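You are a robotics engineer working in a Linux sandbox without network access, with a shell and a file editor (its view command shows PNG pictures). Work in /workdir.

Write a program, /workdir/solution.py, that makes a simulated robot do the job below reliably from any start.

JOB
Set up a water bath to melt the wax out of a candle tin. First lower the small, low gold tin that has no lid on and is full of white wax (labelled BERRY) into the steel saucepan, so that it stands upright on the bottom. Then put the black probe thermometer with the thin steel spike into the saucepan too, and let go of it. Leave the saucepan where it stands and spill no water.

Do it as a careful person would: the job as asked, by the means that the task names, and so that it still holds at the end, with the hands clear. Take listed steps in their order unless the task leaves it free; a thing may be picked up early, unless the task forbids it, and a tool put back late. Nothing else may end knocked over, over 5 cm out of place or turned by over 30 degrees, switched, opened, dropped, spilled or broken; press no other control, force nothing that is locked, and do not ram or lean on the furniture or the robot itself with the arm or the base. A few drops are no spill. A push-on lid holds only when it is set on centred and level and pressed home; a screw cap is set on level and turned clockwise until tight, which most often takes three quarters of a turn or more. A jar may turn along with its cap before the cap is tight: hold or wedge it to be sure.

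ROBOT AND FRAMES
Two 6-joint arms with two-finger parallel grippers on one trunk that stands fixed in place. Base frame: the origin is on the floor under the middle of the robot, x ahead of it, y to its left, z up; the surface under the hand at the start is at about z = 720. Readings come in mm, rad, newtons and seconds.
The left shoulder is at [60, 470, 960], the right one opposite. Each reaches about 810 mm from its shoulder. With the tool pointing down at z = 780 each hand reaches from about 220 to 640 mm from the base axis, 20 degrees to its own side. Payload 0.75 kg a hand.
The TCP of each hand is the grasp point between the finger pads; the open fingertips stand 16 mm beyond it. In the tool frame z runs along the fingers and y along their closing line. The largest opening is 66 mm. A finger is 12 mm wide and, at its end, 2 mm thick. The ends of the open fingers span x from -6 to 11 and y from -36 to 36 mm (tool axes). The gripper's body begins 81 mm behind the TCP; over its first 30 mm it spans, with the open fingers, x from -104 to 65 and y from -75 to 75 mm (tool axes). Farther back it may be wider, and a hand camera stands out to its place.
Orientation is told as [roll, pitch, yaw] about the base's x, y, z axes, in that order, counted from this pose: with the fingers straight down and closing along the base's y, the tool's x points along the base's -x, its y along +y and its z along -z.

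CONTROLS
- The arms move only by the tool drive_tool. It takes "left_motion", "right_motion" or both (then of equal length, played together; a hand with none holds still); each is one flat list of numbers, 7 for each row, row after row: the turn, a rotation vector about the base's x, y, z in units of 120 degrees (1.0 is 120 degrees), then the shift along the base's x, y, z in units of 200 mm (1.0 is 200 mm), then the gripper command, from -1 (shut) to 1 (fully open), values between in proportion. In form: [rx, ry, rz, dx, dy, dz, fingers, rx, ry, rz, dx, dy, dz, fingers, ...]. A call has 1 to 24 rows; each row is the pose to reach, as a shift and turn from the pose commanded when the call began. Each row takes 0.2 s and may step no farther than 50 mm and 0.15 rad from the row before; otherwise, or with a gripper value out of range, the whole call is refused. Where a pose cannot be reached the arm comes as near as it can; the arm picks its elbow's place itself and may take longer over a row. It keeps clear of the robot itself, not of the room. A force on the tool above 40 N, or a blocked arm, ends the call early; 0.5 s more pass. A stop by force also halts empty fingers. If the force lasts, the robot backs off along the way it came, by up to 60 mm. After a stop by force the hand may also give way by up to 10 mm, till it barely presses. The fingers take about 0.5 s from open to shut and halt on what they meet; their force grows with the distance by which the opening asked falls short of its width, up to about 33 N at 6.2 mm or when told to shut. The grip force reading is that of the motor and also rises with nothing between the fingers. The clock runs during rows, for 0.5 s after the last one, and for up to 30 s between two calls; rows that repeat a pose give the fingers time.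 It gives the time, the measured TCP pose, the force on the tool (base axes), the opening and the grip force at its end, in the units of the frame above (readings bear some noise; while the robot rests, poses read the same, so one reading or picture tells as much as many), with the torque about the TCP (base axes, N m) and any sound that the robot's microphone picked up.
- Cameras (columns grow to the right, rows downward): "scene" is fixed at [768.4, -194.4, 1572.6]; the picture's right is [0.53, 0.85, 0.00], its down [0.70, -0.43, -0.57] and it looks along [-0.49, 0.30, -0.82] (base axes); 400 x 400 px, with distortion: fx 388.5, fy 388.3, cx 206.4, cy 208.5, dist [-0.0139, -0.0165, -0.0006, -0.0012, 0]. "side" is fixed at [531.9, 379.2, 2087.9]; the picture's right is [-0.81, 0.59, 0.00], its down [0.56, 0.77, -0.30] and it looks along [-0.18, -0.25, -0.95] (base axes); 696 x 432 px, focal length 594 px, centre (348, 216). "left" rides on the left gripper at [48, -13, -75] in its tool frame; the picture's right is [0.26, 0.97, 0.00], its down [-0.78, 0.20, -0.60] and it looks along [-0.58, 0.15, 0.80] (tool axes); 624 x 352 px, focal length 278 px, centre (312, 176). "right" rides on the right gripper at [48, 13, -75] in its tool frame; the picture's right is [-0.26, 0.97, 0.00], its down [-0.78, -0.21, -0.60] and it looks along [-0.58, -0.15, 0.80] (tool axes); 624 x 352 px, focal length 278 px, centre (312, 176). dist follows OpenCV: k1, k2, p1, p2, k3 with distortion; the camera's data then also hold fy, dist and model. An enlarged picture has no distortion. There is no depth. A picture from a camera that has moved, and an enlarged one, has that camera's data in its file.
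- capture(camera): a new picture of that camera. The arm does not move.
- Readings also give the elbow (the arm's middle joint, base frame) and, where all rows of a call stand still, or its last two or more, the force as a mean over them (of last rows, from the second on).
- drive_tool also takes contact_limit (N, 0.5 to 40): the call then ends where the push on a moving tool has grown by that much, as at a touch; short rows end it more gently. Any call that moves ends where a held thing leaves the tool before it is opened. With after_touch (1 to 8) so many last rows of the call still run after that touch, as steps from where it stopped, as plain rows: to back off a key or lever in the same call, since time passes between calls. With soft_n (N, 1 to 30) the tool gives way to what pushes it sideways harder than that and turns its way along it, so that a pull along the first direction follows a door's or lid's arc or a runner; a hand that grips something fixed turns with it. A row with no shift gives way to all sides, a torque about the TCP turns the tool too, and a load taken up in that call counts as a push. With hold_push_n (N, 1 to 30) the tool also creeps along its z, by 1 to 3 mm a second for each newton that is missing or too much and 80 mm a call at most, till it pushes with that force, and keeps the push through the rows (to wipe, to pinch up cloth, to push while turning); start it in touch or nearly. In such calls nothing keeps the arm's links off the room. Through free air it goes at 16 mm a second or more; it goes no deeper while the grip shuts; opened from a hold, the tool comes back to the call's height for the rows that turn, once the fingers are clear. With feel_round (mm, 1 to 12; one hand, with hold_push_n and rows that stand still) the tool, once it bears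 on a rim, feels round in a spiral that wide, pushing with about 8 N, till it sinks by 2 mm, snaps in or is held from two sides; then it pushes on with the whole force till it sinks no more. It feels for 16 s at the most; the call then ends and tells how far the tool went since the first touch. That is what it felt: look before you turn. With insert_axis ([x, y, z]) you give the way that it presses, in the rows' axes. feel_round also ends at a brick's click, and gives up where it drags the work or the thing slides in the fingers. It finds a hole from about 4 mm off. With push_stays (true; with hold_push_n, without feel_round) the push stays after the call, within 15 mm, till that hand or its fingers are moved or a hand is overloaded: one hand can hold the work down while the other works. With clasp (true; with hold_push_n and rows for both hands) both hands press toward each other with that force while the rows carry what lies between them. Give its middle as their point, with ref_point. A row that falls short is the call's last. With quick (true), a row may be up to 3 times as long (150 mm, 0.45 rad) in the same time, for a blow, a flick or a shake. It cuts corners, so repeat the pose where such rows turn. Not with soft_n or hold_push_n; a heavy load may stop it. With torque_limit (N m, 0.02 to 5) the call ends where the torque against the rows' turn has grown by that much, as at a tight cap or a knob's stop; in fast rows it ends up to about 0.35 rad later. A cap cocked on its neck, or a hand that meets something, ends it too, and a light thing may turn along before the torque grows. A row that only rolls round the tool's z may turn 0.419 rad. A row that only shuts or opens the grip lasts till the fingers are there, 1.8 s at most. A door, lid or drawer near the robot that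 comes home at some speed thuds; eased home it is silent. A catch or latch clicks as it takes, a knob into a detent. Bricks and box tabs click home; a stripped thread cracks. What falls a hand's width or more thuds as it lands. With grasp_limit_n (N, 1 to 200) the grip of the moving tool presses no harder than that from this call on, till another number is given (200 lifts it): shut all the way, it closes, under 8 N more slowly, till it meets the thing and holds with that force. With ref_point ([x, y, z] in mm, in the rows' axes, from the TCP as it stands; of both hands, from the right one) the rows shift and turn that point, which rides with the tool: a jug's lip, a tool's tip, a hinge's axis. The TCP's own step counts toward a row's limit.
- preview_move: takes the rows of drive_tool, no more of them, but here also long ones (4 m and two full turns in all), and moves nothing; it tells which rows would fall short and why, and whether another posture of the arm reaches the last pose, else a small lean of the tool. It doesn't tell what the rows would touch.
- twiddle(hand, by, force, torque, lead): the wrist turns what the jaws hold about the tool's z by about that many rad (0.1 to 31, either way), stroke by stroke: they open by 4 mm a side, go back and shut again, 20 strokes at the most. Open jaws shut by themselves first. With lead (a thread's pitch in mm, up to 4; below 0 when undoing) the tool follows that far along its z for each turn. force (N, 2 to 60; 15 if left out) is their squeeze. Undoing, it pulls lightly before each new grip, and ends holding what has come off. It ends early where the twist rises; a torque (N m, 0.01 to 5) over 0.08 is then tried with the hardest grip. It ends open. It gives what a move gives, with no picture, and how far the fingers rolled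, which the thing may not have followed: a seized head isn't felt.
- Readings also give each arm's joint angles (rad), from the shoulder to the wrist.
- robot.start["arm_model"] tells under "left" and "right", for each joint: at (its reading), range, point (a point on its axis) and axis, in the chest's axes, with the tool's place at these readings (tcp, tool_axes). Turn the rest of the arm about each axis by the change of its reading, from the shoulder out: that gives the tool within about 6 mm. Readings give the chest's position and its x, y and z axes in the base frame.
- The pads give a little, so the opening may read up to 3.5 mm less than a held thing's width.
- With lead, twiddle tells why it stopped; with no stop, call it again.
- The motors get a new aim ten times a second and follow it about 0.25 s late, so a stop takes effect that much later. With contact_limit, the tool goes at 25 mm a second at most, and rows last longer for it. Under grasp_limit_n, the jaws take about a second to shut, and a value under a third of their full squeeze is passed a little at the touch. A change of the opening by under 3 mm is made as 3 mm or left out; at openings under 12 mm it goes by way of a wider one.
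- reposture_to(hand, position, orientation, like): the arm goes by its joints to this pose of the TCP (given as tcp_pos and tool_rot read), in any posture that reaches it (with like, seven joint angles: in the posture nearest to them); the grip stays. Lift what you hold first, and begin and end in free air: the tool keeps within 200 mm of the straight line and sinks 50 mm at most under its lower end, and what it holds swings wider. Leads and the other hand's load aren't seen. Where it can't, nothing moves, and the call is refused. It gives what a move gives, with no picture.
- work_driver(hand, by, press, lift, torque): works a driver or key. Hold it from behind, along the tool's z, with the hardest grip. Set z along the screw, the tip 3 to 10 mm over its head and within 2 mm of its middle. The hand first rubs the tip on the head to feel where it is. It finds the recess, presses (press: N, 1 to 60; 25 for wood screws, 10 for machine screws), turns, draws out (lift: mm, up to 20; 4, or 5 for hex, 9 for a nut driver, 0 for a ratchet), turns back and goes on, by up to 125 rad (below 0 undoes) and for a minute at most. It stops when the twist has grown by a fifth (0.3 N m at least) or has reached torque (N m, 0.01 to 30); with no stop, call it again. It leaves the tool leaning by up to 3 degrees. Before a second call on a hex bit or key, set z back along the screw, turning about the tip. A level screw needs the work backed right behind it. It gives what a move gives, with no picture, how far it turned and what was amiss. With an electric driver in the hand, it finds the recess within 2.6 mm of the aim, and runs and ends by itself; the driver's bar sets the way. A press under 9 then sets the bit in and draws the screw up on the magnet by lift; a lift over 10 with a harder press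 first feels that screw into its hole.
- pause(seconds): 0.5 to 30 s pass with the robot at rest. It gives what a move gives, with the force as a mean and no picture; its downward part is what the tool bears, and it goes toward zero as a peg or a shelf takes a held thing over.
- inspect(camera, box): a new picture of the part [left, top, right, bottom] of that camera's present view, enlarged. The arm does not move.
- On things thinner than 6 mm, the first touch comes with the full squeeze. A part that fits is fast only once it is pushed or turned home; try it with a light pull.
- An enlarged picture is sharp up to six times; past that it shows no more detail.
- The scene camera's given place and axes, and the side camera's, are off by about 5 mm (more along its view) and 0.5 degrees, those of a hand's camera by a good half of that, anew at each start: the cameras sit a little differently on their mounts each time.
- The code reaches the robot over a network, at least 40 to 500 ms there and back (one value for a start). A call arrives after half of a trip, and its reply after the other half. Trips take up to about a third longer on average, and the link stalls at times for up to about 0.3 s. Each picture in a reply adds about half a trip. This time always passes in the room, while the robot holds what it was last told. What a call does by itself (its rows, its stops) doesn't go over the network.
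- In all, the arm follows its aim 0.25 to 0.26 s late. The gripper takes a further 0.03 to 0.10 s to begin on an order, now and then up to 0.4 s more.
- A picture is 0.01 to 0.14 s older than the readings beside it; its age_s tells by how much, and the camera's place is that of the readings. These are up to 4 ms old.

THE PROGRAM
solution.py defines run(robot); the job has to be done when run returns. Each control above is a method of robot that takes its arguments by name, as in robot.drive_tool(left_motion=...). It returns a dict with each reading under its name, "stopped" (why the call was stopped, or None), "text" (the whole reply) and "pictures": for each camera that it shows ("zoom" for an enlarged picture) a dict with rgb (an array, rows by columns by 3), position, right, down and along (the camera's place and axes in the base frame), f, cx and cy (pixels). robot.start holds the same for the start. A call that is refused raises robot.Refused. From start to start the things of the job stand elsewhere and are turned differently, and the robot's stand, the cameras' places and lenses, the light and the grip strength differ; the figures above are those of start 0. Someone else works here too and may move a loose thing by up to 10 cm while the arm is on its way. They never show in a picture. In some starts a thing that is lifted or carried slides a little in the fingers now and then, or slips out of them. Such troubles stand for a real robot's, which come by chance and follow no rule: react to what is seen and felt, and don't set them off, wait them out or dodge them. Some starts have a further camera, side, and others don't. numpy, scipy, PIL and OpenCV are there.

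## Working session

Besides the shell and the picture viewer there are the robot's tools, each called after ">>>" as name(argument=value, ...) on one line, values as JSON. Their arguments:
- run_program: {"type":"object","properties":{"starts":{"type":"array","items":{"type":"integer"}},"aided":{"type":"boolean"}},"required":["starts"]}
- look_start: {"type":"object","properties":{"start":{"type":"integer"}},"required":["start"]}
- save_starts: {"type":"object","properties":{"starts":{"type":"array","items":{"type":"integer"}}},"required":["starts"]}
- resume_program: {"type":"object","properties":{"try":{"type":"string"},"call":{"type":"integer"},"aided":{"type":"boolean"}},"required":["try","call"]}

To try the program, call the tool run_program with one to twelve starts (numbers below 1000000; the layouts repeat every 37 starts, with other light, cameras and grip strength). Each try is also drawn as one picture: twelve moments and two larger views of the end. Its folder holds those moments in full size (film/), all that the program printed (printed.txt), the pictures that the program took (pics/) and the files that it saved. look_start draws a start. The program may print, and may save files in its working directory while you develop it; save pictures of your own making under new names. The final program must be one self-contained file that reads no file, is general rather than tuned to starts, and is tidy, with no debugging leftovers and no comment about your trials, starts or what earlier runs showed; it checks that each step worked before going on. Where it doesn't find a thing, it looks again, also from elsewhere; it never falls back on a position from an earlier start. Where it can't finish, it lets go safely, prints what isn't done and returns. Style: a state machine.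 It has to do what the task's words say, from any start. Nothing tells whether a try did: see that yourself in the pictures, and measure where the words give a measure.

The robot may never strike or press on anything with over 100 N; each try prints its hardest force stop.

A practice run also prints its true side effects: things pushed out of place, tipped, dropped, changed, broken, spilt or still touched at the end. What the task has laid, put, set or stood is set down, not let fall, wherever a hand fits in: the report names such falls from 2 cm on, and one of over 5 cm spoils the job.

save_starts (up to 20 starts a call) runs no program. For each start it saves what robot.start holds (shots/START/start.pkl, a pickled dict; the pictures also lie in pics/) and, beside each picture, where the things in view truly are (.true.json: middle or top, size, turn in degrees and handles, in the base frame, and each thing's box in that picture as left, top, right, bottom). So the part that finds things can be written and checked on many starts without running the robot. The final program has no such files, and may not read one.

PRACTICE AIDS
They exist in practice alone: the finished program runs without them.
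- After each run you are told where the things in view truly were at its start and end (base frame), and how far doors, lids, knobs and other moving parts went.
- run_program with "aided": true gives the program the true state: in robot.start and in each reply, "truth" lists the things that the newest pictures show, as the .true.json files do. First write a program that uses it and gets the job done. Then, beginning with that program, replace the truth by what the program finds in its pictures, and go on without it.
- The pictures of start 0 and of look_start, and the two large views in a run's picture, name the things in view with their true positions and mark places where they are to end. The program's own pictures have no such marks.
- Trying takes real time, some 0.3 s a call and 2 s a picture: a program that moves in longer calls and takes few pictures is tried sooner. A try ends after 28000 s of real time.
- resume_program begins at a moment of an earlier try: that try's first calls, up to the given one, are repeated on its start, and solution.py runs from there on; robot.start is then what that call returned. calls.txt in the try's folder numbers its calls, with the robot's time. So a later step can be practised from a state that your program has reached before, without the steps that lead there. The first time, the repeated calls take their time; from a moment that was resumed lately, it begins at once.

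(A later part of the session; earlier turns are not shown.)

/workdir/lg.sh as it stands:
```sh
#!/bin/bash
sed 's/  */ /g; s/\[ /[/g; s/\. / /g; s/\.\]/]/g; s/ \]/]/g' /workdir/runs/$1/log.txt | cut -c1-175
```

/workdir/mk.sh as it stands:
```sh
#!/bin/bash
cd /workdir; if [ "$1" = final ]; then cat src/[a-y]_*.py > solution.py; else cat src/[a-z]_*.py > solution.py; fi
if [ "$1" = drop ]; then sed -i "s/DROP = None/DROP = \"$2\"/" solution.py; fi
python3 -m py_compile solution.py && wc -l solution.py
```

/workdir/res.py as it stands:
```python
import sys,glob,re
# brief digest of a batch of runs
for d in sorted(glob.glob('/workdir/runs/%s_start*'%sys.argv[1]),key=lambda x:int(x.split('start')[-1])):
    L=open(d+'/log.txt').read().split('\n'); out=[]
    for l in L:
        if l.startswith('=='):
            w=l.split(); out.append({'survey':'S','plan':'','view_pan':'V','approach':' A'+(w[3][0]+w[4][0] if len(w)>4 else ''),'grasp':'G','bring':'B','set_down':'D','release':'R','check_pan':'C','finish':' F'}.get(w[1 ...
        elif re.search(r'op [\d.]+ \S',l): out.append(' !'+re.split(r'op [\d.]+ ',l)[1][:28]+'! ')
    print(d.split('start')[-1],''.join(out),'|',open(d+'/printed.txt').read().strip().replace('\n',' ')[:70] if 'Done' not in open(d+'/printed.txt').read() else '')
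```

>>> run_program(starts=[89,37,40,42,46,54,55,61,63,98])

```text
start 89: the program ran to its end; ended at 231 s after 163 calls; force stops 0; side effects: none; picture: runs/017_start89/film.png
truly, at the start (base frame, mm): candle tin middle [239.0, -55.0, 738.0], turned -180.0 degrees; saucepan top [301.0, 218.0, 726.0], turned 8.0 degrees; probe thermometer middle [317.0, -19.0, 728.0], turned 105.0 degrees; saucepan middle [372.0, 228.0, 763.0], turned 8.0 degrees; crumpled tissue middle [555.0, 24.0, 729.0], its own corners [[528.0, 60.0, 726.0], [534.0, -3.0, 720.0], [582.0, -6.0, 720.0], [576.0, 49.0, 721.0]], 61% lying open; tin lid middle [350.0, -300.0, 726.0], turned -90.0 degrees; black pen middle [702.0, 210.0, 725.0], turned 111.0 degrees; scale power button middle [657.0, -133.0, 744.0], slid to -0.0 (shut 0.0, open 1.0); scale tare button middle [659.0, -150.0, 744.0], slid to -0.0 (shut 0.0, open 1.0); lighter middle [644.0, 68.0, 726.0], turned -60.0 degrees; scale light button middle [662.0, -167.0, 744.0], slid to -0.0 (shut 0.0, open 1.0)
truly, at the end (base frame, mm): candle tin middle [287.0, 241.0, 744.0], turned 51.0 degrees; saucepan top [301.0, 218.0, 726.0], turned 8.0 degrees; probe thermometer middle [299.0, 205.0, 773.0], turned 22.0 degrees; saucepan middle [372.0, 228.0, 763.0], turned 8.0 degrees; thermometer hold button middle [271.0, 195.0, 800.0], slid to -0.0 (shut 0.0, open 1.0); tin lid middle [350.0, -300.0, 726.0], turned -90.0 degrees; thermometer power button middle [241.0, 183.0, 818.0], slid to -0.0 (shut 0.0, open 1.0); fresh tissue middle [529.0, -600.0, 721.0], its own corners [[480.0, -545.0, 721.0], [470.0, -644.0, 720.0], [573.0, -655.0, 720.0], [582.0, -556.0, 720.0]], 100% lying open; spoon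 middle [540.0, -485.0, 729.0], turned 6.0 degrees
truly, parts that move: scale power button slides from 0 (shut) to 1 (open) mm: -0 at the start, -0 to -0 on the way, -0 at the end; scale tare button slides from 0 (shut) to 1 (open) mm: -0 at the start, -0 to -0 on the way, -0 at the end; scale light button slides from 0 (shut) to 1 (open) mm: -0 at the start, -0 to -0 on the way, -0 at the end; thermometer hold button slides from 0 (shut) to 1 (open) mm: -0 at the start, -0 to -0 on the way, -0 at the end; thermometer power button slides from 0 (shut) to 1 (open) mm: -0 at the start, -0 to -0 on the way, -0 at the end; notebook cover turns from 0 (shut) to 178 (open) degrees: -0 at the start, -0 to -0 on the way, -0 at the end; lighter button slides from 0 (shut) to 4 (open) mm: -0 at the start, -0 to -0 on the way, -0 at the end; gas knob turns from 0 (shut) to -120 (open) degrees: -0 at the start, -0 to -0 on the way, -0 at the end
Done: the tin stands in the saucepan and the thermometer leans in it.
t231 surveys 1 approaches 5 grasps 4

start 37: the program ran to its end; ended at 215 s after 166 calls; force stops 0; side effects: none; picture: runs/017_start37/film.png
truly, at the start (base frame, mm): candle tin middle [517.0, -96.0, 738.0], turned 122.0 degrees; saucepan top [457.0, 323.0, 726.0], turned -163.0 degrees; probe thermometer middle [280.0, -33.0, 728.0], turned 118.0 degrees; saucepan middle [388.0, 302.0, 763.0], turned -163.0 degrees; tin lid middle [400.0, -250.0, 726.0], turned -90.0 degrees; crumpled tissue middle [605.0, 74.0, 729.0], its own corners [[578.0, 110.0, 726.0], [584.0, 47.0, 720.0], [632.0, 44.0, 720.0], [626.0, 99.0, 721.0]], 61% lying open
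truly, at the end (base frame, mm): candle tin middle [443.0, 351.0, 744.0], turned 123.0 degrees; saucepan top [457.0, 323.0, 726.0], turned -163.0 degrees; probe thermometer middle [460.0, 306.0, 773.0], turned 36.0 degrees; saucepan middle [388.0, 302.0, 763.0], turned -163.0 degrees; thermometer power button middle [409.0, 270.0, 819.0], slid to -0.0 (shut 0.0, open 1.0); thermometer hold button middle [436.0, 290.0, 801.0], slid to -0.0 (shut 0.0, open 1.0); tin lid middle [400.0, -250.0, 726.0], turned -90.0 degrees; fresh tissue middle [579.0, -550.0, 721.0], its own corners [[530.0, -495.0, 721.0], [520.0, -594.0, 720.0], [623.0, -605.0, 720.0], [632.0, -506.0, 720.0]], 100% lying open
truly, parts that move: thermometer power button slides from 0 (shut) to 1 (open) mm: -0 at the start, -0 to -0 on the way, -0 at the end; thermometer hold button slides from 0 (shut) to 1 (open) mm: -0 at the start, -0 to -0 on the way, -0 at the end; scale power button slides from 0 (shut) to 1 (open) mm: -0 at the start, -0 to -0 on the way, -0 at the end; scale tare button slides from 0 (shut) to 1 (open) mm: -0 at the start, -0 to -0 on the way, -0 at the end; scale light button slides from 0 (shut) to 1 (open) mm: -0 at the start, -0 to -0 on the way, -0 at the end; notebook cover turns from 0 (shut) to 178 (open) degrees: -0 at the start, -0 to -0 on the way, -0 at the end; gas knob turns from 0 (shut) to -120 (open) degrees: -0 at the start, -0 to -0 on the way, -0 at the end
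Done: the tin stands in the saucepan and the thermometer leans in it.
t215 surveys 2 approaches 5 grasps 4 search

start 40: the program ran to its end; ended at 231 s after 156 calls; force stops 0; side effects: none; picture: runs/017_start40/film.png
truly, at the start (base frame, mm): candle tin middle [447.0, -35.0, 738.0], turned -28.0 degrees; saucepan top [418.0, 333.0, 726.0], turned -127.0 degrees; probe thermometer middle [502.0, -255.0, 728.0], turned -88.0 degrees; saucepan middle [375.0, 275.0, 763.0], turned -127.0 degrees; tin lid middle [400.0, -250.0, 726.0], turned -90.0 degrees; crumpled tissue middle [605.0, 74.0, 729.0], its own corners [[578.0, 110.0, 726.0], [584.0, 47.0, 720.0], [632.0, 44.0, 720.0], [626.0, 99.0, 721.0]], 61% lying open
truly, at the end (base frame, mm): candle tin middle [399.0, 357.0, 744.0], turned -56.0 degrees; saucepan top [418.0, 333.0, 726.0], turned -126.0 degrees; probe thermometer middle [415.0, 322.0, 773.0], turned 18.0 degrees; saucepan middle [375.0, 275.0, 763.0], turned -126.0 degrees; thermometer power button middle [356.0, 304.0, 818.0], slid to -0.0 (shut 0.0, open 1.0); thermometer hold button middle [387.0, 314.0, 800.0], slid to -0.0 (shut 0.0, open 1.0); tin lid middle [400.0, -250.0, 726.0], turned -90.0 degrees; fresh tissue middle [579.0, -550.0, 721.0], its own corners [[530.0, -495.0, 721.0], [520.0, -594.0, 720.0], [623.0, -605.0, 720.0], [632.0, -506.0, 720.0]], 100% lying open
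truly, parts that move: thermometer power button slides from 0 (shut) to 1 (open) mm: -0 at the start, -0 to -0 on the way, -0 at the end; thermometer hold button slides from 0 (shut) to 1 (open) mm: -0 at the start, -0 to -0 on the way, -0 at the end; scale power button slides from 0 (shut) to 1 (open) mm: -0 at the start, -0 to -0 on the way, -0 at the end; scale tare button slides from 0 (shut) to 1 (open) mm: -0 at the start, -0 to -0 on the way, -0 at the end; scale light button slides from 0 (shut) to 1 (open) mm: -0 at the start, -0 to -0 on the way, -0 at the end; notebook cover turns from 0 (shut) to 178 (open) degrees: -0 at the start, -0 to -0 on the way, -0 at the end; gas knob turns from 0 (shut) to -120 (open) degrees: -0 at the start, -0 to -0 on the way, -0 at the end
Done: the tin stands in the saucepan and the thermometer leans in it.
t231 surveys 1 approaches 4 grasps 4

start 42: the program ran to its end; ended at 235 s after 199 calls; force stops 0; side effects: none; picture: runs/017_start42/film.png
truly, at the start (base frame, mm): candle tin middle [396.0, -67.0, 738.0], turned -159.0 degrees; saucepan top [374.0, 153.0, 726.0], turned 94.0 degrees; probe thermometer middle [374.0, -192.0, 728.0], turned -17.0 degrees; saucepan middle [370.0, 225.0, 763.0], turned 94.0 degrees; thermometer power button middle [302.0, -170.0, 738.0], slid to -0.0 (shut 0.0, open 1.0); thermometer hold button middle [337.0, -181.0, 738.0], slid to -0.0 (shut 0.0, open 1.0); tin lid middle [350.0, -300.0, 726.0], turned -90.0 degrees; crumpled tissue middle [555.0, 24.0, 729.0], its own corners [[528.0, 60.0, 726.0], [534.0, -3.0, 720.0], [582.0, -6.0, 720.0], [576.0, 49.0, 721.0]], 61% lying open; scale power button middle [657.0, -133.0, 744.0], slid to -0.0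 (shut 0.0, open 1.0); scale tare button middle [659.0, -150.0, 744.0], slid to -0.0 (shut 0.0, open 1.0); scale light button middle [662.0, -167.0, 744.0], slid to -0.0 (shut 0.0, open 1.0); paper tissue middle [615.0, -287.0, 720.0], its own corners [[543.0, -274.0, 720.0], [597.0, -358.0, 720.0], [686.0, -301.0, 720.0], [633.0, -217.0, 720.0]], 100% lying open; notebook cover middle [588.0, -340.0, 726.0], turned to -0.0 degrees (shut 0.0, open 178.0); notebook middle [588.0, -340.0, 723.0], turned -76.0 degrees; lighter middle [644.0, 68.0, 726.0], turned -60.0 degrees
truly, at the end (base frame, mm): candle tin middle [372.0, 180.0, 744.0], turned 153.0 degrees; saucepan top [374.0, 153.0, 726.0], turned 94.0 degrees; probe thermometer middle [365.0, 138.0, 773.0], turned -3.0 degrees; saucepan middle [370.0, 225.0, 763.0], turned 94.0 degrees; tin lid middle [350.0, -300.0, 726.0], turned -90.0 degrees; thermometer power button middle [304.0, 142.0, 819.0], slid to -0.0 (shut 0.0, open 1.0); thermometer hold button middle [336.0, 140.0, 801.0], slid to -0.0 (shut 0.0, open 1.0); spoon middle [540.0, -485.0, 729.0], turned 6.0 degrees; fresh tissue middle [529.0, -600.0, 721.0], its own corners [[480.0, -545.0, 721.0], [470.0, -644.0, 720.0], [573.0, -655.0, 720.0], [582.0, -556.0, 720.0]], 100% lying open
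truly, parts that move: thermometer power button slides from 0 (shut) to 1 (open) mm: -0 at the start, -0 to -0 on the way, -0 at the end; thermometer hold button slides from 0 (shut) to 1 (open) mm: -0 at the start, -0 to -0 on the way, -0 at the end; scale power button slides from 0 (shut) to 1 (open) mm: -0 at the start, -0 to -0 on the way, -0 at the end; scale tare button slides from 0 (shut) to 1 (open) mm: -0 at the start, -0 to -0 on the way, -0 at the end; scale light button slides from 0 (shut) to 1 (open) mm: -0 at the start, -0 to -0 on the way, -0 at the end; notebook cover turns from 0 (shut) to 178 (open) degrees: -0 at the start, -0 to -0 on the way, -0 at the end; lighter button slides from 0 (shut) to 4 (open) mm: -0 at the start, -0 to -0 on the way, -0 at the end; gas knob turns from 0 (shut) to -120 (open) degrees: -0 at the start, -0 to -0 on the way, -0 at the end
Done: the tin stands in the saucepan and the thermometer leans in it.
t235 surveys 1 approaches 6 grasps 5 put_back

start 46: the program ran to its end; ended at 169 s after 155 calls; force stops 0; side effects: none; picture: runs/017_start46/film.png
truly, at the start (base frame, mm): candle tin middle [539.0, -113.0, 738.0], turned 93.0 degrees; saucepan top [451.0, 203.0, 726.0], turned -167.0 degrees; probe thermometer middle [366.0, -144.0, 728.0], turned -163.0 degrees; saucepan middle [381.0, 187.0, 763.0], turned -167.0 degrees; thermometer hold button middle [403.0, -133.0, 738.0], slid to -0.0 (shut 0.0, open 1.0); tin lid middle [400.0, -300.0, 726.0], turned -90.0 degrees; crumpled tissue middle [605.0, 24.0, 729.0], its own corners [[578.0, 60.0, 726.0], [584.0, -3.0, 720.0], [632.0, -6.0, 720.0], [626.0, 49.0, 721.0]], 61% lying open; scale power button middle [707.0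, -133.0, 744.0], slid to -0.0 (shut 0.0, open 1.0); scale tare button middle [709.0, -150.0, 744.0], slid to -0.0 (shut 0.0, open 1.0); scale light button middle [712.0, -167.0, 744.0], slid to -0.0 (shut 0.0, open 1.0)
truly, at the end (base frame, mm): candle tin middle [429.0, 219.0, 744.0], turned 115.0 degrees; saucepan top [451.0, 203.0, 726.0], turned -167.0 degrees; probe thermometer middle [455.0, 190.0, 773.0], turned 52.0 degrees; saucepan middle [381.0, 187.0, 763.0], turned -167.0 degrees; tin lid middle [400.0, -300.0, 726.0], turned -90.0 degrees; thermometer hold button middle [436.0, 168.0, 800.0], slid to -0.0 (shut 0.0, open 1.0); thermometer power button middle [416.0, 143.0, 818.0], slid to -0.0 (shut 0.0, open 1.0)
truly, parts that move: thermometer hold button slides from 0 (shut) to 1 (open) mm: -0 at the start, -0 to -0 on the way, -0 at the end; scale power button slides from 0 (shut) to 1 (open) mm: -0 at the start, -0 to -0 on the way, -0 at the end; scale tare button slides from 0 (shut) to 1 (open) mm: -0 at the start, -0 to -0 on the way, -0 at the end; scale light button slides from 0 (shut) to 1 (open) mm: -0 at the start, -0 to -0 on the way, -0 at the end; thermometer power button slides from 0 (shut) to 1 (open) mm: -0 at the start, -0 to -0 on the way, -0 at the end; notebook cover turns from 0 (shut) to 178 (open) degrees: -0 at the start, -0 to -0 on the way, -0 at the end; lighter button slides from 0 (shut) to 4 (open) mm: -0 at the start, -0 to -0 on the way, -0 at the end; gas knob turns from 0 (shut) to -120 (open) degrees: -0 at the start, -0 to -0 on the way, -0 at the end
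Done: the tin stands in the saucepan and the thermometer leans in it.
t169 surveys 1 approaches 4 grasps 4

start 54: the program ran to its end; ended at 220 s after 170 calls; force stops 0; side effects: none; picture: runs/017_start54/film.png
truly, at the start (base frame, mm): candle tin middle [465.0, -107.0, 738.0], turned 88.0 degrees; saucepan top [400.0, 150.0, 726.0], turned 90.0 degrees; probe thermometer middle [296.0, -55.0, 728.0], turned 139.0 degrees; saucepan middle [400.0, 222.0, 763.0], turned 90.0 degrees; thermometer hold button middle [325.0, -80.0, 738.0], slid to -0.0 (shut 0.0, open 1.0); tin lid middle [350.0, -300.0, 726.0], turned -90.0 degrees; crumpled tissue middle [555.0, 24.0, 729.0], its own corners [[528.0, 60.0, 726.0], [534.0, -3.0, 720.0], [582.0, -6.0, 720.0], [576.0, 49.0, 721.0]], 61% lying open; scale power button middle [657.0, -133.0, 744.0], slid to -0.0 (shut 0.0, open 1.0); scale tare button middle [659.0, -150.0, 744.0], slid to -0.0 (shut 0.0, open 1.0); scale light button middle [662.0, -167.0, 744.0], slid to -0.0 (shut 0.0, open 1.0); paper tissue middle [615.0, -287.0, 720.0], its own corners [[543.0, -274.0, 720.0], [597.0, -358.0, 720.0], [686.0, -301.0, 720.0], [633.0, -217.0, 720.0]], 100% lying open; notebook cover middle [588.0, -340.0, 726.0], turned to -0.0 degrees (shut 0.0, open 178.0)
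truly, at the end (base frame, mm): candle tin middle [399.0, 178.0, 744.0], turned 93.0 degrees; saucepan top [400.0, 150.0, 726.0], turned 90.0 degrees; probe thermometer middle [391.0, 137.0, 773.0], turned -6.0 degrees; saucepan middle [400.0, 222.0, 763.0], turned 90.0 degrees; tin lid middle [350.0, -300.0, 726.0], turned -90.0 degrees; thermometer power button middle [330.0, 144.0, 819.0], slid to -0.0 (shut 0.0, open 1.0); thermometer hold button middle [362.0, 140.0, 800.0], slid to -0.0 (shut 0.0, open 1.0); spoon middle [540.0, -485.0, 729.0], turned 6.0 degrees; fresh tissue middle [529.0, -600.0, 721.0], its own corners [[480.0, -545.0, 721.0], [470.0, -644.0, 720.0], [573.0, -655.0, 720.0], [582.0, -556.0, 720.0]], 100% lying open
truly, parts that move: thermometer hold button slides from 0 (shut) to 1 (open) mm: -0 at the start, -0 to -0 on the way, -0 at the end; scale power button slides from 0 (shut) to 1 (open) mm: -0 at the start, -0 to -0 on the way, -0 at the end; scale tare button slides from 0 (shut) to 1 (open) mm: -0 at the start, -0 to -0 on the way, -0 at the end; scale light button slides from 0 (shut) to 1 (open) mm: -0 at the start, -0 to -0 on the way, -0 at the end; notebook cover turns from 0 (shut) to 178 (open) degrees: -0 at the start, -0 to -0 on the way, -0 at the end; thermometer power button slides from 0 (shut) to 1 (open) mm: -0 at the start, -0 to -0 on the way, -0 at the end; lighter button slides from 0 (shut) to 4 (open) mm: -0 at the start, -0 to -0 on the way, -0 at the end
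Done: the tin stands in the saucepan and the thermometer leans in it.
t220 surveys 2 approaches 5 grasps 5 lost search

start 55: the program ran to its end; ended at 197 s after 171 calls; force stops 0; side effects: none; picture: runs/017_start55/film.png
truly, at the start (base frame, mm): candle tin middle [409.0, -79.0, 738.0], turned -17.0 degrees; saucepan top [448.0, 114.0, 726.0], turned 179.0 degrees; probe thermometer middle [342.0, -228.0, 728.0], turned -166.0 degrees; saucepan middle [376.0, 115.0, 763.0], turned 179.0 degrees; tin lid middle [350.0, -350.0, 726.0], turned -90.0 degrees
truly, at the end (base frame, mm): candle tin middle [448.0, 146.0, 744.0], turned -63.0 degrees; saucepan top [451.0, 114.0, 726.0], turned 179.0 degrees; probe thermometer middle [451.0, 99.0, 773.0], turned 28.0 degrees; saucepan middle [379.0, 115.0, 763.0], turned 179.0 degrees; tin lid middle [350.0, -350.0, 726.0], turned -90.0 degrees; spoon middle [540.0, -535.0, 729.0], turned 6.0 degrees; notebook cover middle [588.0, -390.0, 726.0], turned to -0.0 degrees (shut 0.0, open 178.0); notebook middle [588.0, -390.0, 723.0], turned -76.0 degrees; fresh tissue middle [529.0, -650.0, 721.0], its own corners [[480.0, -595.0, 721.0], [470.0, -694.0, 720.0], [572.0, -705.0, 720.0], [582.0, -606.0, 720.0]], 100% lying open
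truly, parts that move: thermometer hold button slides from 0 (shut) to 1 (open) mm: -0 at the start, -0 to -0 on the way, -0 at the end; thermometer power button slides from 0 (shut) to 1 (open) mm: -0 at the start, -0 to -0 on the way, -0 at the end; scale power button slides from 0 (shut) to 1 (open) mm: -0 at the start, -0 to -0 on the way, -0 at the end; scale tare button slides from 0 (shut) to 1 (open) mm: -0 at the start, -0 to -0 on the way, -0 at the end; scale light button slides from 0 (shut) to 1 (open) mm: -0 at the start, -0 to -0 on the way, -0 at the end; lighter button slides from 0 (shut) to 4 (open) mm: -0 at the start, -0 to -0 on the way, -0 at the end; notebook cover turns from 0 (shut) to 178 (open) degrees: -0 at the start, -0 to -0 on the way, -0 at the end; gas knob turns from 0 (shut) to -120 (open) degrees: -0 at the start, -0 to -0 on the way, -0 at the end
Done: the tin stands in the saucepan and the thermometer leans in it.
t197 surveys 2 approaches 5 grasps 4 search

start 61: the program ran to its end; ended at 229 s after 162 calls; force stops 0; side effects: none; picture: runs/017_start61/film.png
truly, at the start (base frame, mm): candle tin middle [322.0, -79.0, 738.0], turned -91.0 degrees; saucepan top [405.0, 173.0, 726.0], turned 3.0 degrees; probe thermometer middle [469.0, -50.0, 728.0], turned 129.0 degrees; saucepan middle [477.0, 176.0, 763.0], turned 3.0 degrees; tin lid middle [400.0, -300.0, 726.0], turned -90.0 degrees
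truly, at the end (base frame, mm): candle tin middle [394.0, 198.0, 744.0], turned -150.0 degrees; saucepan top [405.0, 173.0, 726.0], turned 3.0 degrees; probe thermometer middle [401.0, 158.0, 773.0], turned 15.0 degrees; saucepan middle [477.0, 176.0, 763.0], turned 3.0 degrees; tin lid middle [400.0, -300.0, 726.0], turned -90.0 degrees; thermometer power button middle [341.0, 144.0, 818.0], slid to -0.0 (shut 0.0, open 1.0); thermometer hold button middle [373.0, 152.0, 800.0], slid to -0.0 (shut 0.0, open 1.0)
truly, parts that move: thermometer hold button slides from 0 (shut) to 1 (open) mm: -0 at the start, -0 to -0 on the way, -0 at the end; thermometer power button slides from 0 (shut) to 1 (open) mm: -0 at the start, -0 to -0 on the way, -0 at the end; notebook cover turns from 0 (shut) to 178 (open) degrees: -0 at the start, -0 to -0 on the way, -0 at the end; scale light button slides from 0 (shut) to 1 (open) mm: -0 at the start, -0 to -0 on the way, -0 at the end; scale tare button slides from 0 (shut) to 1 (open) mm: -0 at the start, -0 to -0 on the way, -0 at the end; gas knob turns from 0 (shut) to -120 (open) degrees: -0 at the start, -0 to -0 on the way, -0 at the end; scale power button slides from 0 (shut) to 1 (open) mm: -0 at the start, -0 to -0 on the way, -0 at the end; lighter button slides from 0 (shut) to 4 (open) mm: -0 at the start, -0 to -0 on the way, -0 at the end
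Done: the tin stands in the saucepan and the thermometer leans in it.
t229 surveys 1 approaches 4 grasps 4

start 63: the program ran to its end; ended at 222 s after 162 calls; force stops 0; side effects: none; picture: runs/017_start63/film.png
truly, at the start (base frame, mm): candle tin middle [480.0, -79.0, 738.0], turned 73.0 degrees; saucepan top [296.0, 217.0, 726.0], turned 17.0 degrees; probe thermometer middle [229.0, -46.0, 728.0], turned 140.0 degrees; saucepan middle [365.0, 238.0, 763.0], turned 17.0 degrees; tin lid middle [350.0, -300.0, 726.0], turned -90.0 degrees; crumpled tissue middle [555.0, 24.0, 729.0], its own corners [[528.0, 60.0, 726.0], [534.0, -3.0, 720.0], [582.0, -6.0, 720.0], [576.0, 49.0, 721.0]], 61% lying open; scale power button middle [657.0, -133.0, 744.0], slid to -0.0 (shut 0.0, open 1.0); scale tare button middle [659.0, -150.0, 744.0], slid to -0.0 (shut 0.0, open 1.0); scale light button middle [662.0, -167.0, 744.0], slid to -0.0 (shut 0.0, open 1.0); lighter middle [644.0, 68.0, 726.0], turned -60.0 degrees; paper tissue middle [615.0, -287.0, 720.0], its own corners [[543.0, -274.0, 720.0], [597.0, -358.0, 720.0], [686.0, -301.0, 720.0], [633.0, -217.0, 720.0]], 100% lying open; notebook cover middle [588.0, -340.0, 726.0], turned to -0.0 degrees (shut 0.0, open 178.0); black pen middle [702.0, 210.0, 725.0], turned 111.0 degrees; notebook middle [588.0, -340.0, 723.0], turned -76.0 degrees
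truly, at the end (base frame, mm): candle tin middle [297.0, 242.0, 744.0], turned 118.0 degrees; saucepan top [296.0, 217.0, 726.0], turned 17.0 degrees; probe thermometer middle [291.0, 203.0, 773.0], turned 7.0 degrees; saucepan middle [365.0, 238.0, 763.0], turned 17.0 degrees; thermometer power button middle [229.0, 195.0, 818.0], slid to -0.0 (shut 0.0, open 1.0); thermometer hold button middle [262.0, 199.0, 800.0], slid to -0.0 (shut 0.0, open 1.0); tin lid middle [350.0, -300.0, 726.0], turned -90.0 degrees; spoon middle [540.0, -485.0, 729.0], turned 6.0 degrees; fresh tissue middle [529.0, -600.0, 721.0], its own corners [[480.0, -545.0, 721.0], [470.0, -644.0, 720.0], [573.0, -655.0, 720.0], [582.0, -556.0, 720.0]], 100% lying open
truly, parts that move: scale power button slides from 0 (shut) to 1 (open) mm: -0 at the start, -0 to -0 on the way, -0 at the end; scale tare button slides from 0 (shut) to 1 (open) mm: -0 at the start, -0 to -0 on the way, -0 at the end; scale light button slides from 0 (shut) to 1 (open) mm: -0 at the start, -0 to -0 on the way, -0 at the end; notebook cover turns from 0 (shut) to 178 (open) degrees: -0 at the start, -0 to -0 on the way, -0 at the end; thermometer power button slides from 0 (shut) to 1 (open) mm: -0 at the start, -0 to -0 on the way, -0 at the end; thermometer hold button slides from 0 (shut) to 1 (open) mm: -0 at the start, -0 to -0 on the way, -0 at the end; lighter button slides from 0 (shut) to 4 (open) mm: -0 at the start, -0 to -0 on the way, -0 at the end; gas knob turns from 0 (shut) to -120 (open) degrees: -0 at the start, -0 to -0 on the way, -0 at the end
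Done: the tin stands in the saucepan and the thermometer leans in it.
t222 surveys 1 approaches 4 grasps 4

start 98: the program ran to its end; ended at 270 s after 248 calls; force stops 0; side effects: none; picture: runs/017_start98/film.png
truly, at the start (base frame, mm): candle tin middle [322.0, -79.0, 738.0], turned -91.0 degrees; saucepan top [405.0, 173.0, 726.0], turned 3.0 degrees; probe thermometer middle [469.0, -50.0, 728.0], turned 129.0 degrees; saucepan middle [477.0, 176.0, 763.0], turned 3.0 degrees; tin lid middle [400.0, -300.0, 726.0], turned -90.0 degrees; crumpled tissue middle [605.0, 24.0, 729.0], its own corners [[578.0, 60.0, 726.0], [584.0, -3.0, 720.0], [632.0, -6.0, 720.0], [626.0, 49.0, 721.0]], 61% lying open
truly, at the end (base frame, mm): candle tin middle [391.0, 198.0, 744.0], turned -108.0 degrees; saucepan top [405.0, 173.0, 726.0], turned 3.0 degrees; probe thermometer middle [405.0, 160.0, 773.0], turned 32.0 degrees; saucepan middle [477.0, 176.0, 763.0], turned 3.0 degrees; tin lid middle [400.0, -300.0, 726.0], turned -90.0 degrees
truly, parts that move: thermometer hold button slides from 0 (shut) to 1 (open) mm: -0 at the start, -0 to -0 on the way, -0 at the end; thermometer power button slides from 0 (shut) to 1 (open) mm: -0 at the start, -0 to -0 on the way, -0 at the end; scale power button slides from 0 (shut) to 1 (open) mm: -0 at the start, -0 to -0 on the way, -0 at the end; scale tare button slides from 0 (shut) to 1 (open) mm: -0 at the start, -0 to -0 on the way, -0 at the end; scale light button slides from 0 (shut) to 1 (open) mm: -0 at the start, -0 to -0 on the way, -0 at the end; notebook cover turns from 0 (shut) to 178 (open) degrees: -0 at the start, -0 to -0 on the way, -0 at the end; lighter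 button slides from 0 (shut) to 4 (open) mm: -0 at the start, -0 to -0 on the way, -0 at the end; gas knob turns from 0 (shut) to -120 (open) degrees: -0 at the start, -0 to -0 on the way, -0 at the end
Done: the tin stands in the saucepan and the thermometer leans in it.
t270 surveys 3 approaches 7 grasps 7 put_back put_back lost recover search
```

```bash
cd /workdir && python3 res.py 017 && ./lg.sh 017_start89 | grep -E "^==" | cut -c1-170 | head -30
```

```text
37 S ArcGBDRV AlcGBDRC Art <search>S ArtGBDR AltGBDRC F | 
40 S ArcGBDRV AlcGBDRC ArtGBDR AltGBDRC F | 
42 S Arc ArcG <put_back>R ArcGBDRV AlcGBDRC ArtGBDR AltGBDRC F | 
46 S ArcGBDRV AlcGBDRC ArtGBDR AltGBDRC F | 
54 S ArcGBDRV AlcG !stopped in row 2 (left hand)!  <lost> <search>S AlcGBDRC ArtGBDR AltGBDRC F | 
55 S Arc <search>S ArcGBDRV AlcGBDRC ArtGBDR AltGBDRC F | 
61 S ArcGBDRV AlcGBDRC ArtGBDR AltGBDRC F | 
63 S ArcGBDRV AlcGBDRC ArtGBDR AltGBDRC F | 
89 SV Alc ArcGBDR AlcGBDRC ArtGBDR AltGBDRC F | 
98 S ArcGBDRV AlcG <put_back>R AlcG <put_back> !stopped in row 1 (left hand)! RS AlcGBDRC ArtGBDR AltGB !stopped in row 3 (left hand)!  <lost> <recover> <search>S AltGBDRC F | 
== survey t0
== plan t0
== view_pan t9 left candle tin cost 7.2 src [232.9 -53.2 720] hold [5.9 0.8 24.6] [-4 15 0.5] place [310.7 242.5 726] -105 skew [0 0 0]
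== plan t11 left candle tin cost 7.2 src [232.9 -53.2 720] hold [5.9 0.8 24.6] [-4 15 0.5] place [310.7 242.5 726] -105 skew [5.2 -1.7 0]
== approach t11 left candle tin cost 8.0 src [232.9 -53.2 720] hold [5 0.8 25.1] [-4 10 0.3] place [301 240.8 731.8] -105 skew [5.2 -1.7 0]
== plan t26 left candle tin cost 8.0 src [207.4 -100.5 727.8] hold [5 0.8 25.1] [-4 10 0.3] place [301 240.8 731.8] -105 skew [4 -2.1 0]
== approach t32 right candle tin cost 8.7 src [207.4 -100.5 727.8] hold [-0.2 0 26.2] [0 -15 0] place [380 40 720] 60 skew [0 0 0]
== grasp t50 right candle tin cost 8.7 src [201.8 -100.3 721.1] hold [-0.2 0 26.2] [0 -15 0] place [380 40 720] 60 skew [-1.6 -0.8 0]
== bring t57 right candle tin cost 8.7 src [231.8 -100.3 721.1] hold [-1.1 0.2 26] [0.5 -15.2 -0] place [380 40 720] 60 skew [-1.6 -0.8 0]
== set_down t65 right candle tin cost 8.7 src [231.8 -100.3 721.1] hold [-1.9 0.1 29.9] [0 -14.7 0] place [380 40 721.1] 60 skew [-1.6 -0.8 0]
== release t73 right candle tin cost 8.7 src [231.8 -100.3 721.1] hold [-2.2 -0.1 35.4] [0.1 -16.2 0] place [380 40 721.1] 60 skew [-1.6 -0.8 0]
== plan t78 right candle tin cost 8.7 src [231.8 -100.3 721.1] hold [-2.2 -0.1 35.4] [0.1 -16.2 0] place [380 40 721.1] 60 skew [-1.6 -0.8 0]
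== approach t84 left candle tin cost 1.5 src [379.8 41.4 722.3] hold [3 0 25.8] [0 0 0] place [280.2 216.8 731.8] 30 skew [4 -2.1 0]
== grasp t98 left candle tin cost 1.5 src [381.5 47 721.9] hold [3 0 25.8] [0 0 0] place [280.2 216.8 731.8] 30 skew [4.9 -1 0]
== bring t103 left candle tin cost 1.5 src [381.5 47 721.9] hold [3.1 -0.1 26.1] [-0.1 0.2 -0.1] place [280.2 216.8 731.8] 30 skew [4.9 -1 0]
== set_down t109 left candle tin cost 1.5 src [381.5 47 721.9] hold [3.3 -0.2 26.1] [0.7 0.3 -0.1] place [289.3 245.5 727.9] -60 skew [4.9 -1 0]
== release t120 left candle tin cost 1.5 src [381.5 47 721.9] hold [2.8 0.1 26.3] [-0.6 -0.2 -0.1] place [289.3 245.5 727.9] -60 skew [4.9 -1 0]
== check_pan t124 left candle tin cost 1.5 src [381.5 47 721.9] hold [2.8 0.1 26.3] [-0.6 -0.2 -0.1] place [289.3 245.5 727.9] -60 skew [4.9 -1 0]
== plan t128 left thermometer cost 1.5 src [381.5 47 721.9] hold [2.8 0.1 26.3] [-0.6 -0.2 -0.1] place [289.3 245.5 727.9] -60 skew [5 -1.1 0]
== approach t134 right thermometer cost 5.8 src [327.2 -70.5 720] hold [1.7 0 19.1] [0 -7 0] place [300 0 720] 0 skew [-1.6 -0.8 0]
== grasp t153 right thermometer cost 5.8 src [333 -70.4 719.1] hold [1.7 0 19.1] [0 -7 0] place [300 0 720] 0 skew [-4.3 1.7 -0]
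== bring t159 right thermometer cost 5.8 src [333 -70.4 719.1] hold [0 -0.1 18.1] [0 -9.7 0.6] place [300 0 720] 0 skew [-4.3 1.7 -0]
== set_down t164 right thermometer cost 5.8 src [333 -70.4 719.1] hold [0.1 -0.2 24.6] [-0 -11.3 0.1] place [300 0 719.1] 0 skew [-4.3 1.7 -0]
== release t173 right thermometer cost 5.8 src [333 -70.4 719.1] hold [-0.1 -0.1 24.9] [-0 -11.1 0] place [300 0 719.1] 0 skew [-4.3 1.7 -0]
== plan t178 right thermometer cost 5.8 src [333 -70.4 719.1] hold [-0.1 -0.1 24.9] [-0 -11.1 0] place [300 0 719.1] 0 skew [-4.3 1.7 -0]
== approach t184 left thermometer cost 2.8 src [296.9 -4.6 720.4] hold [0.4 0 19.2] [0 -14 0] place [257.3 181.7 796.6] 30 skew [5 -1.1 0]
== grasp t201 left thermometer cost 2.8 src [301.3 10.6 718.5] hold [0.4 0 19.2] [0 -14 0] place [257.3 181.7 796.6] 30 skew [2.8 -0.5 -0]
== bring t206 left thermometer cost 2.8 src [301.3 10.6 718.5] hold [-0.9 -0.1 18.1] [0.2 -14.8 -0.3] place [257.3 181.7 796.6] 30 skew [2.8 -0.5 -0]
== set_down t211 left thermometer cost 2.8 src [301.3 10.6 718.5] hold [-0.6 0.1 19.3] [0.1 -15.8 -0.5] place [245.5 177.9 798.6] 30 skew [2.8 -0.5 -0]
== release t221 left thermometer cost 2.8 src [301.3 10.6 718.5] hold [-0.6 0.2 19.3] [0.2 -15.9 -0.1] place [245.5 177.9 798.6] 30 skew [2.8 -0.5 -0]
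```

View /workdir/runs/017_start89/film.png

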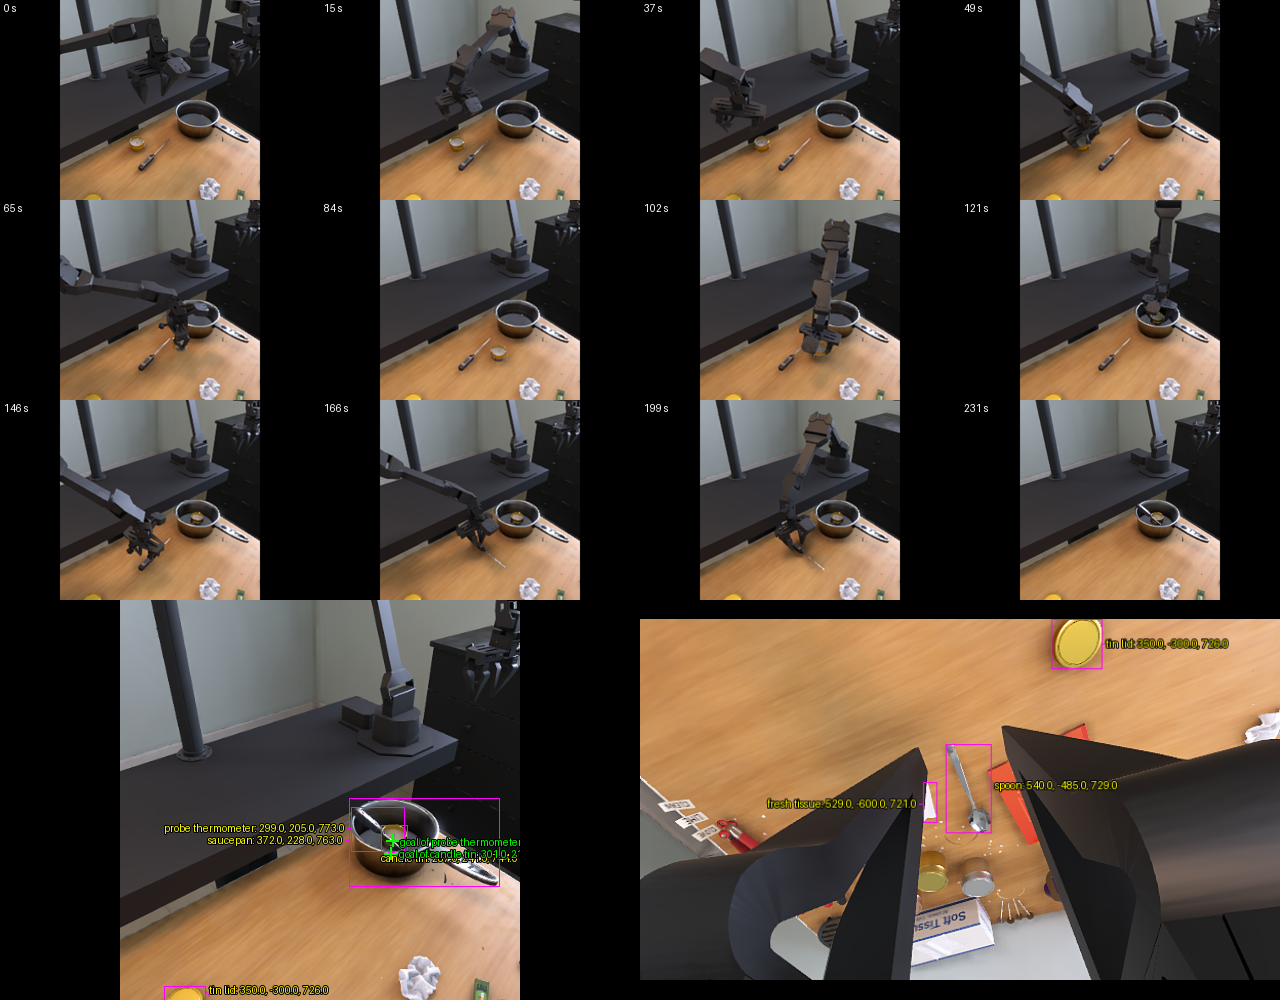

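```bash
cd /workdir && ./lg.sh 017_start55 | tac | sed '/== bring/q' | tac | cut -c1-170; echo; ./lg.sh 016_start88 | tac | sed '/== set_down/q' | tac | cut -c1-170 | head -32
```

```text
== bring t170 left thermometer cost 2.2 src [291 -38.7 716.5] hold [1.9 0.2 17.8] [-0.4 -8.7 -0.2] place [514.6 119.1 792.1] -165 skew [-4.9 2.8 0]
 l t172 cmd [0 0 85.8] [0 0 0] got [1 -2.8 83.7] [0.2 -0 0] at [292.6 -45.2 852.9] F [0 2 -9] op 19.9 
 l t174 cmd [102.3 109.2 56.1] [-6.8 27.6 42.9] got [104.5 101.9 78.7] [-4.9 25.4 44] at [397.1 56.7 931.6] F [-16 14 -5] op 19.9 
 fit o046 therm ok sup 0.94 seen 0.98 [388.9 51.2 917.1] d [-0.1 -0.1 0.4] n [22.1 14.3] yaw 30
 fit o046 therm ok sup 0.95 seen 0.98 [389.1 51.4 916.1] d [0.1 0.2 2.2] n [21.4 13.9] yaw 30
 fit o046 therm ok sup 0.58 seen 0.98 [386.9 49.5 922.9] d [-2.1 -1.7 6.2] n [20.1 13.1] yaw 30
 fit o046 sauce ok sup 0.88 seen 0.25 [437.9 115.8 716.3] d [-14 5.2 -2.1] n [2.4 -1.3] yaw -180
== set_down t174 left thermometer cost 2.2 src [291 -38.7 716.5] hold [2.1 0.2 17.4] [-0.4 -9 -0.3] place [403.4 68.7 792.4] 30 skew [-4.9 2.8 0]
 l t177 cmd [15.1 17.4 -114.9] [0.3 2.1 -0.8] got [13 15.9 -105.4] [-0.5 1.9 -0.5] at [410.1 72.6 826.2] F [3 -5 6] op 19.9 
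 l t178 cmd [2.1 1.5 -9.5] [0.5 0.2 -0.3] got [-0.2 1 -10.4] [0.1 0.5 -0.2] at [409.9 73.6 815.8] F [-7 4 6] op 19.9 
 fit o047 therm ok sup 0.77 seen 0.98 [401 68 802.1] d [-0.1 -0.2 0.5] n [24.7 14.5] yaw 30
 fit o047 therm ok sup 0.78 seen 0.98 [401.2 68.2 801.2] d [0.1 0 2.4] n [24.1 14.2] yaw 30
 fit o047 therm ok sup 0.56 seen 0.98 [402.5 69.1 799.8] d [1.4 1 -1.8] n [30.7 17.9] yaw 32
 l t180 cmd [-0 -0 -3] [0 0 0] got [-0.3 1.3 -4.4] [0.4 0.1 -0.1] at [409.6 74.9 811.4] F [-8 6 4] op 19.9 
 l t180 cmd [-0 -0 -3] [0 0 0] got [0.3 0.1 -2.6] [0.1 0.1 0.1] at [409.9 75 808.8] F [-9 4 6] op 19.9 
 l t181 cmd [-0 -0 -3] [0 0 0] got [0.2 -0.5 -2.1] [-0 -0 0] at [410.1 74.5 806.7] F [-7 4 4] op 19.9 
 l t182 cmd [-0 -0 -3] [0 0 0] got [0.6 -0.4 -3.4] [-0.1 -0.1 0] at [410.7 74.1 803.3] F [-4 2 6] op 19.9 
 l t183 cmd [-0 -0 -3] [0 0 0] got [0.5 0.3 -3.1] [-0 -0 0] at [411.2 74.4 800.2] F [-4 2 6] op 19.9 
 l t184 cmd [-0 -0 -3] [0 0 0] got [0.3 -0.3 -0.5] [-0.1 -0.1 0.2] at [411.5 74.1 799.7] F [-1 0 10] op 19.9 
 l t185 cmd [-0 -0 -3] [0 0 0] got [0.5 -0.6 -0.3] [-0.2 -0.1 0.1] at [412 73.5 799.4] F [0 -1 10] op 19.9 
 l t185 cmd [0 0 2.2] [0 0 0] got [0.2 0 -0.2] [-0 -0 0] at [412.2 73.5 799.2] F [-10 8 8] op 19.9 
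== release t185 left thermometer cost 2.2 src [291 -38.7 716.5] hold [2.3 0.4 17.1] [-0.4 -9.5 -0] place [403.4 68.7 792.4] 30 skew [-4.9 2.8 0]
 l t187 cmd [0 0 0] [0 0 0] got [1 2.8 -4.3] [0.3 0.1 -0.3] at [413.2 76.3 794.9] F [-9 8 5] op 28.9 
 l t188 cmd [20.8 12.5 65.7] [0.2 0.1 0] got [16.8 15.7 40.8] [1.4 1.9 -0.3] at [430 92 835.7] F [-2 1 -8] op 28.9 
 l t190 cmd [4 -3.2 24.9] [-1.4 -1.9 0.2] got [4.3 -2.8 24.4] [-1.2 -1.9 0.5] at [434.3 89.2 860.1] F [6 -5 -6] op 28.9 
== check_pan t190 left thermometer cost 2.2 src [291 -38.7 716.5] hold [2.3 0.4 17.1] [-0.4 -9.5 -0] place [403.4 68.7 792.4] 30 skew [-4.9 2.8 0]
 l t191 cmd [0 0 24.9] [0 0 0] got [1.7 -1.6 25.4] [0.1 0 -0] at [436 87.6 885.5] F [-1 2 -9] op 65.9 
 l t192 cmd [-41.1 -10.2 39.9] [9.7 -17.5 0.6] got [-34.6 -12.4 44.8] [9.4 -18 -0.9] at [401.4 75.2 930.3] F [17 -20 2] op 65.9 
 l t193 cmd [-6.5 2.2 -4.9] [0.5 0.5 1.1] got [-7.3 3.4 -4.7] [1.2 0.2 0.8] at [394.1 78.6 925.6] F [16 -21 2] op 65.9 
 fit o048 sauce ok sup 0.95 seen 0.71 [447.6 108.7 718.6] d [-4.4 -1.9 0.2] n [0.9 -0.6] yaw -180
 fit o048 candl ok sup 0.86 seen 1.00 [448.1 139.9 722.3] d [1.9 2 -2.8] n [-0.8 -1.3] yaw -0
 fit o048 therm ok sup 0.55 seen 1.00 [405.7 68 789.7] d [3.6 4.3 3.5] n [23.5 14] yaw 30
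 fit o048 therm ok sup 0.59 seen 1.00 [404.6 67.1 793.9] d [-1.1 1.8 2.1] n [23.8 15.2] yaw 30
== finish t193 left [] cost 2.2 src [291 -38.7 716.5] hold [2.3 0.4 17.1] [-0.4 -9.5 -0] place [403.4 68.7 792.4] 30 skew [-4.6 1.8 0]
 l t197 cmd [-94.1 391.3 104.3] [5 5.7 -29.7] got [-91.7 386.6 122.7] [-2.4 1.2 -29.8] at [302.4 465.2 1048.3] F [11 -2 3] op 65.9 

== set_down t155 left thermometer cost 10.2 src [240.1 -20.1 713.9] hold [2.5 4.2 22.4] [-15.2 -0.5 -0.2] place [403.9 26.3 793.8] 30 skew [-4 -1 0]
 l t158 cmd [17.4 14.2 -113.8] [-0.2 2.8 -0.7] got [13 11.7 -109.7] [-0.7 3.1 -0.7] at [408.8 34 826.2] F [-4 0 5] op 20.2 
 l t159 cmd [4.7 3 -3.1] [0.4 -0.5 -0.2] got [3.3 4.6 -5.6] [0.5 -0.2 -0.1] at [412.1 38.6 820.6] F [-16 10 4] op 20.2 
 l t160 cmd [0.9 -2.4 1] [-0.2 -0.3 -0.1] got [2.6 -1.7 -0.5] [0.1 -0.2 0.1] at [414.7 36.9 820.1] F [-17 12 3] op 20.2 
 fit o044 therm ok sup 0.73 seen 1.00 [405.5 26.7 801.9] d [-0 -0.1 0.1] n [24.4 13.9] yaw 30
 fit o044 therm ok sup 0.74 seen 1.00 [405.4 26.8 801.9] d [-0.1 0 2.9] n [24.4 14] yaw 31
 fit o044 therm ok sup 0.74 seen 1.00 [405.5 26.7 801.6] d [0.1 -0 -0.2] n [24 13.7] yaw 30
 l t161 cmd [-0 -0 -3] [0 0 0] got [0.5 -0.2 -0.2] [-0.1 -0 0.2] at [415.2 36.7 819.9] F [-10 7 4] op 20.2 
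 l t162 cmd [-0 -0 -3] [0 0 0] got [0.2 -0.6 -3.3] [-0.2 -0.2 -0.1] at [415.4 36.1 816.6] F [-7 4 5] op 20.2 
 l t162 cmd [-0 -0 -3] [0 0 0] got [0.6 -0.9 -2.2] [-0.3 -0 -0.1] at [416 35.2 814.4] F [-5 2 6] op 20.2 
 l t163 cmd [-0 -0 -3] [0 0 0] got [0.2 -0.2 -2.4] [-0.1 -0.1 -0.1] at [416.2 35 812] F [-2 -1 6] op 20.2 
 l t164 cmd [-0 -0 -3] [0 0 0] got [0.1 0.1 -3.4] [-0 -0 0] at [416.3 35.1 808.6] F [-2 0 6] op 20.2 
 l t165 cmd [-0 -0 -3] [0 0 0] got [-0.4 0.5 -4.4] [0.1 0.2 -0.1] at [415.9 35.6 804.2] F [-10 6 6] op 20.2 
 l t165 cmd [-0 -0 -3] [0 0 0] got [0.8 -0.6 -1] [-0.1 -0.2 0.3] at [416.7 35 803.2] F [-3 1 9] op 20.2 
 l t166 cmd [-0 -0 -3] [0 0 0] got [0.4 -0.4 -0.1] [-0.2 0.1 0.1] at [417.1 34.6 803.1] F [-5 3 9] op 20.2 
 l t167 cmd [-0 -0 -3] [0 0 0] got [1 -0.5 -0.8] [-0.3 -0.3 0] at [418.1 34.1 802.3] F [-5 4 10] op 20.2 
 l t168 cmd [0 0 2.1] [0 0 0] got [0 -0.1 -0.1] [-0.1 0 0.1] at [418.1 34 802.2] F [-3 1 7] op 20.2 
== release t168 left thermometer cost 10.2 src [240.1 -20.1 713.9] hold [2.5 4.2 22.3] [-15.2 -0.8 -0] place [403.9 26.3 793.8] 30 skew [-4 -1 0]
 l t169 cmd [0 0 0] [0 0 0] got [1.3 1.8 -2.9] [0.4 -0.3 -0.1] at [419.4 35.8 799.3] F [2 -2 5] op 29.3 
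 l t171 cmd [17.9 32.8 59.2] [0.1 0.2 0] got [12.9 34.9 30.6] [1.7 1.9 -0.2] at [432.3 70.7 829.9] F [5 -5 -8] op 29.3 
 l t172 cmd [5 -2.1 28.6] [-1.7 -1.9 0.1] got [5 -1 28] [-1.5 -1.9 0.2] at [437.3 69.7 857.9] F [3 -3 -9] op 29.3 
== check_pan t172 left thermometer cost 10.2 src [240.1 -20.1 713.9] hold [2.5 4.2 22.3] [-15.2 -0.8 -0] place [403.9 26.3 793.8] 30 skew [-4 -1 0]
 l t172 cmd [0 0 27.1] [0 0 0] got [1.1 -1.2 26.3] [0.1 0.2 -0.1] at [438.4 68.5 884.2] F [1 -1 -7] op 66.0 
 l t174 cmd [-55.1 -22.3 38.6] [20.6 -23 2.3] got [-50.8 -24.5 45] [20.4 -23.6 1.4] at [387.6 44 929.2] F [12 -18 -1] op 66.0 
 l t175 cmd [-4.3 2.2 -6.4] [0.1 0.8 1.6] got [-3.4 4.7 -6.1] [1 0.5 1.4] at [384.2 48.7 923.1] F [14 -19 0] op 66.0 
 fit o045 sauce ok sup 0.93 seen 0.75 [461.3 68.7 719.7] d [8.8 0.5 -0] n [-0.2 -0.4] yaw 170
 fit o045 candl ok sup 0.88 seen 1.00 [446.4 92.9 722.5] d [0.8 1.6 -2.8] n [-0.1 -0.2] yaw -0
 fit o045 therm ok sup 0.57 seen 1.00 [413 31 791.3] d [-4.1 8.6 7.5] n [23.4 14.8] yaw 28
 fit o045 therm ok sup 0.58 seen 1.00 [411.2 30.6 795.7] d [-1 0.3 3.7] n [24.1 15.3] yaw 27
== finish t175 left [] cost 10.2 src [240.1 -20.1 713.9] hold [2.5 4.2 22.3] [-15.2 -0.8 -0] place [403.9 26.3 793.8] 30 skew [-4.4 -1.2 0]
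 l t179 cmd [-84.1 421.4 107] [9.9 11 -32.9] got [-80.7 413.2 125.5] [5.4 5.3 -33] at [303.5 461.9 1048.6] F [12 -1 3] op 66.0 
```

```bash
cd /workdir && cp -r src src_v5 && ./mk.sh final && awk 'length>120{print FILENAME": "FNR": "length}' solution.py; python3 -m pyflakes solution.py 2>&1 | head; python3 - <<'E'
import ast,re
s=open('/workdir/solution.py').read(); t=ast.parse(s)
names=set()
for n in ast.walk(t):
    if isinstance(n,(ast.FunctionDef,ast.ClassDef)): names.add(n.name)
    if isinstance(n,ast.Assign):
        for x in n.targets:
            for y in ast.walk(x):
                if isinstance(y,ast.Name): names.add(y.id)
                if isinstance(y,ast.Attribute): names.add(y.attr)
for k in sorted(names):
    if len(re.findall(r'\b'+k+r'\b',s))<2: print('unused',k)
E
./mk.sh
```

```text
1511 solution.py
python3.13: No module named pyflakes
unused __getitem__
unused __matmul__
1570 solution.py
```

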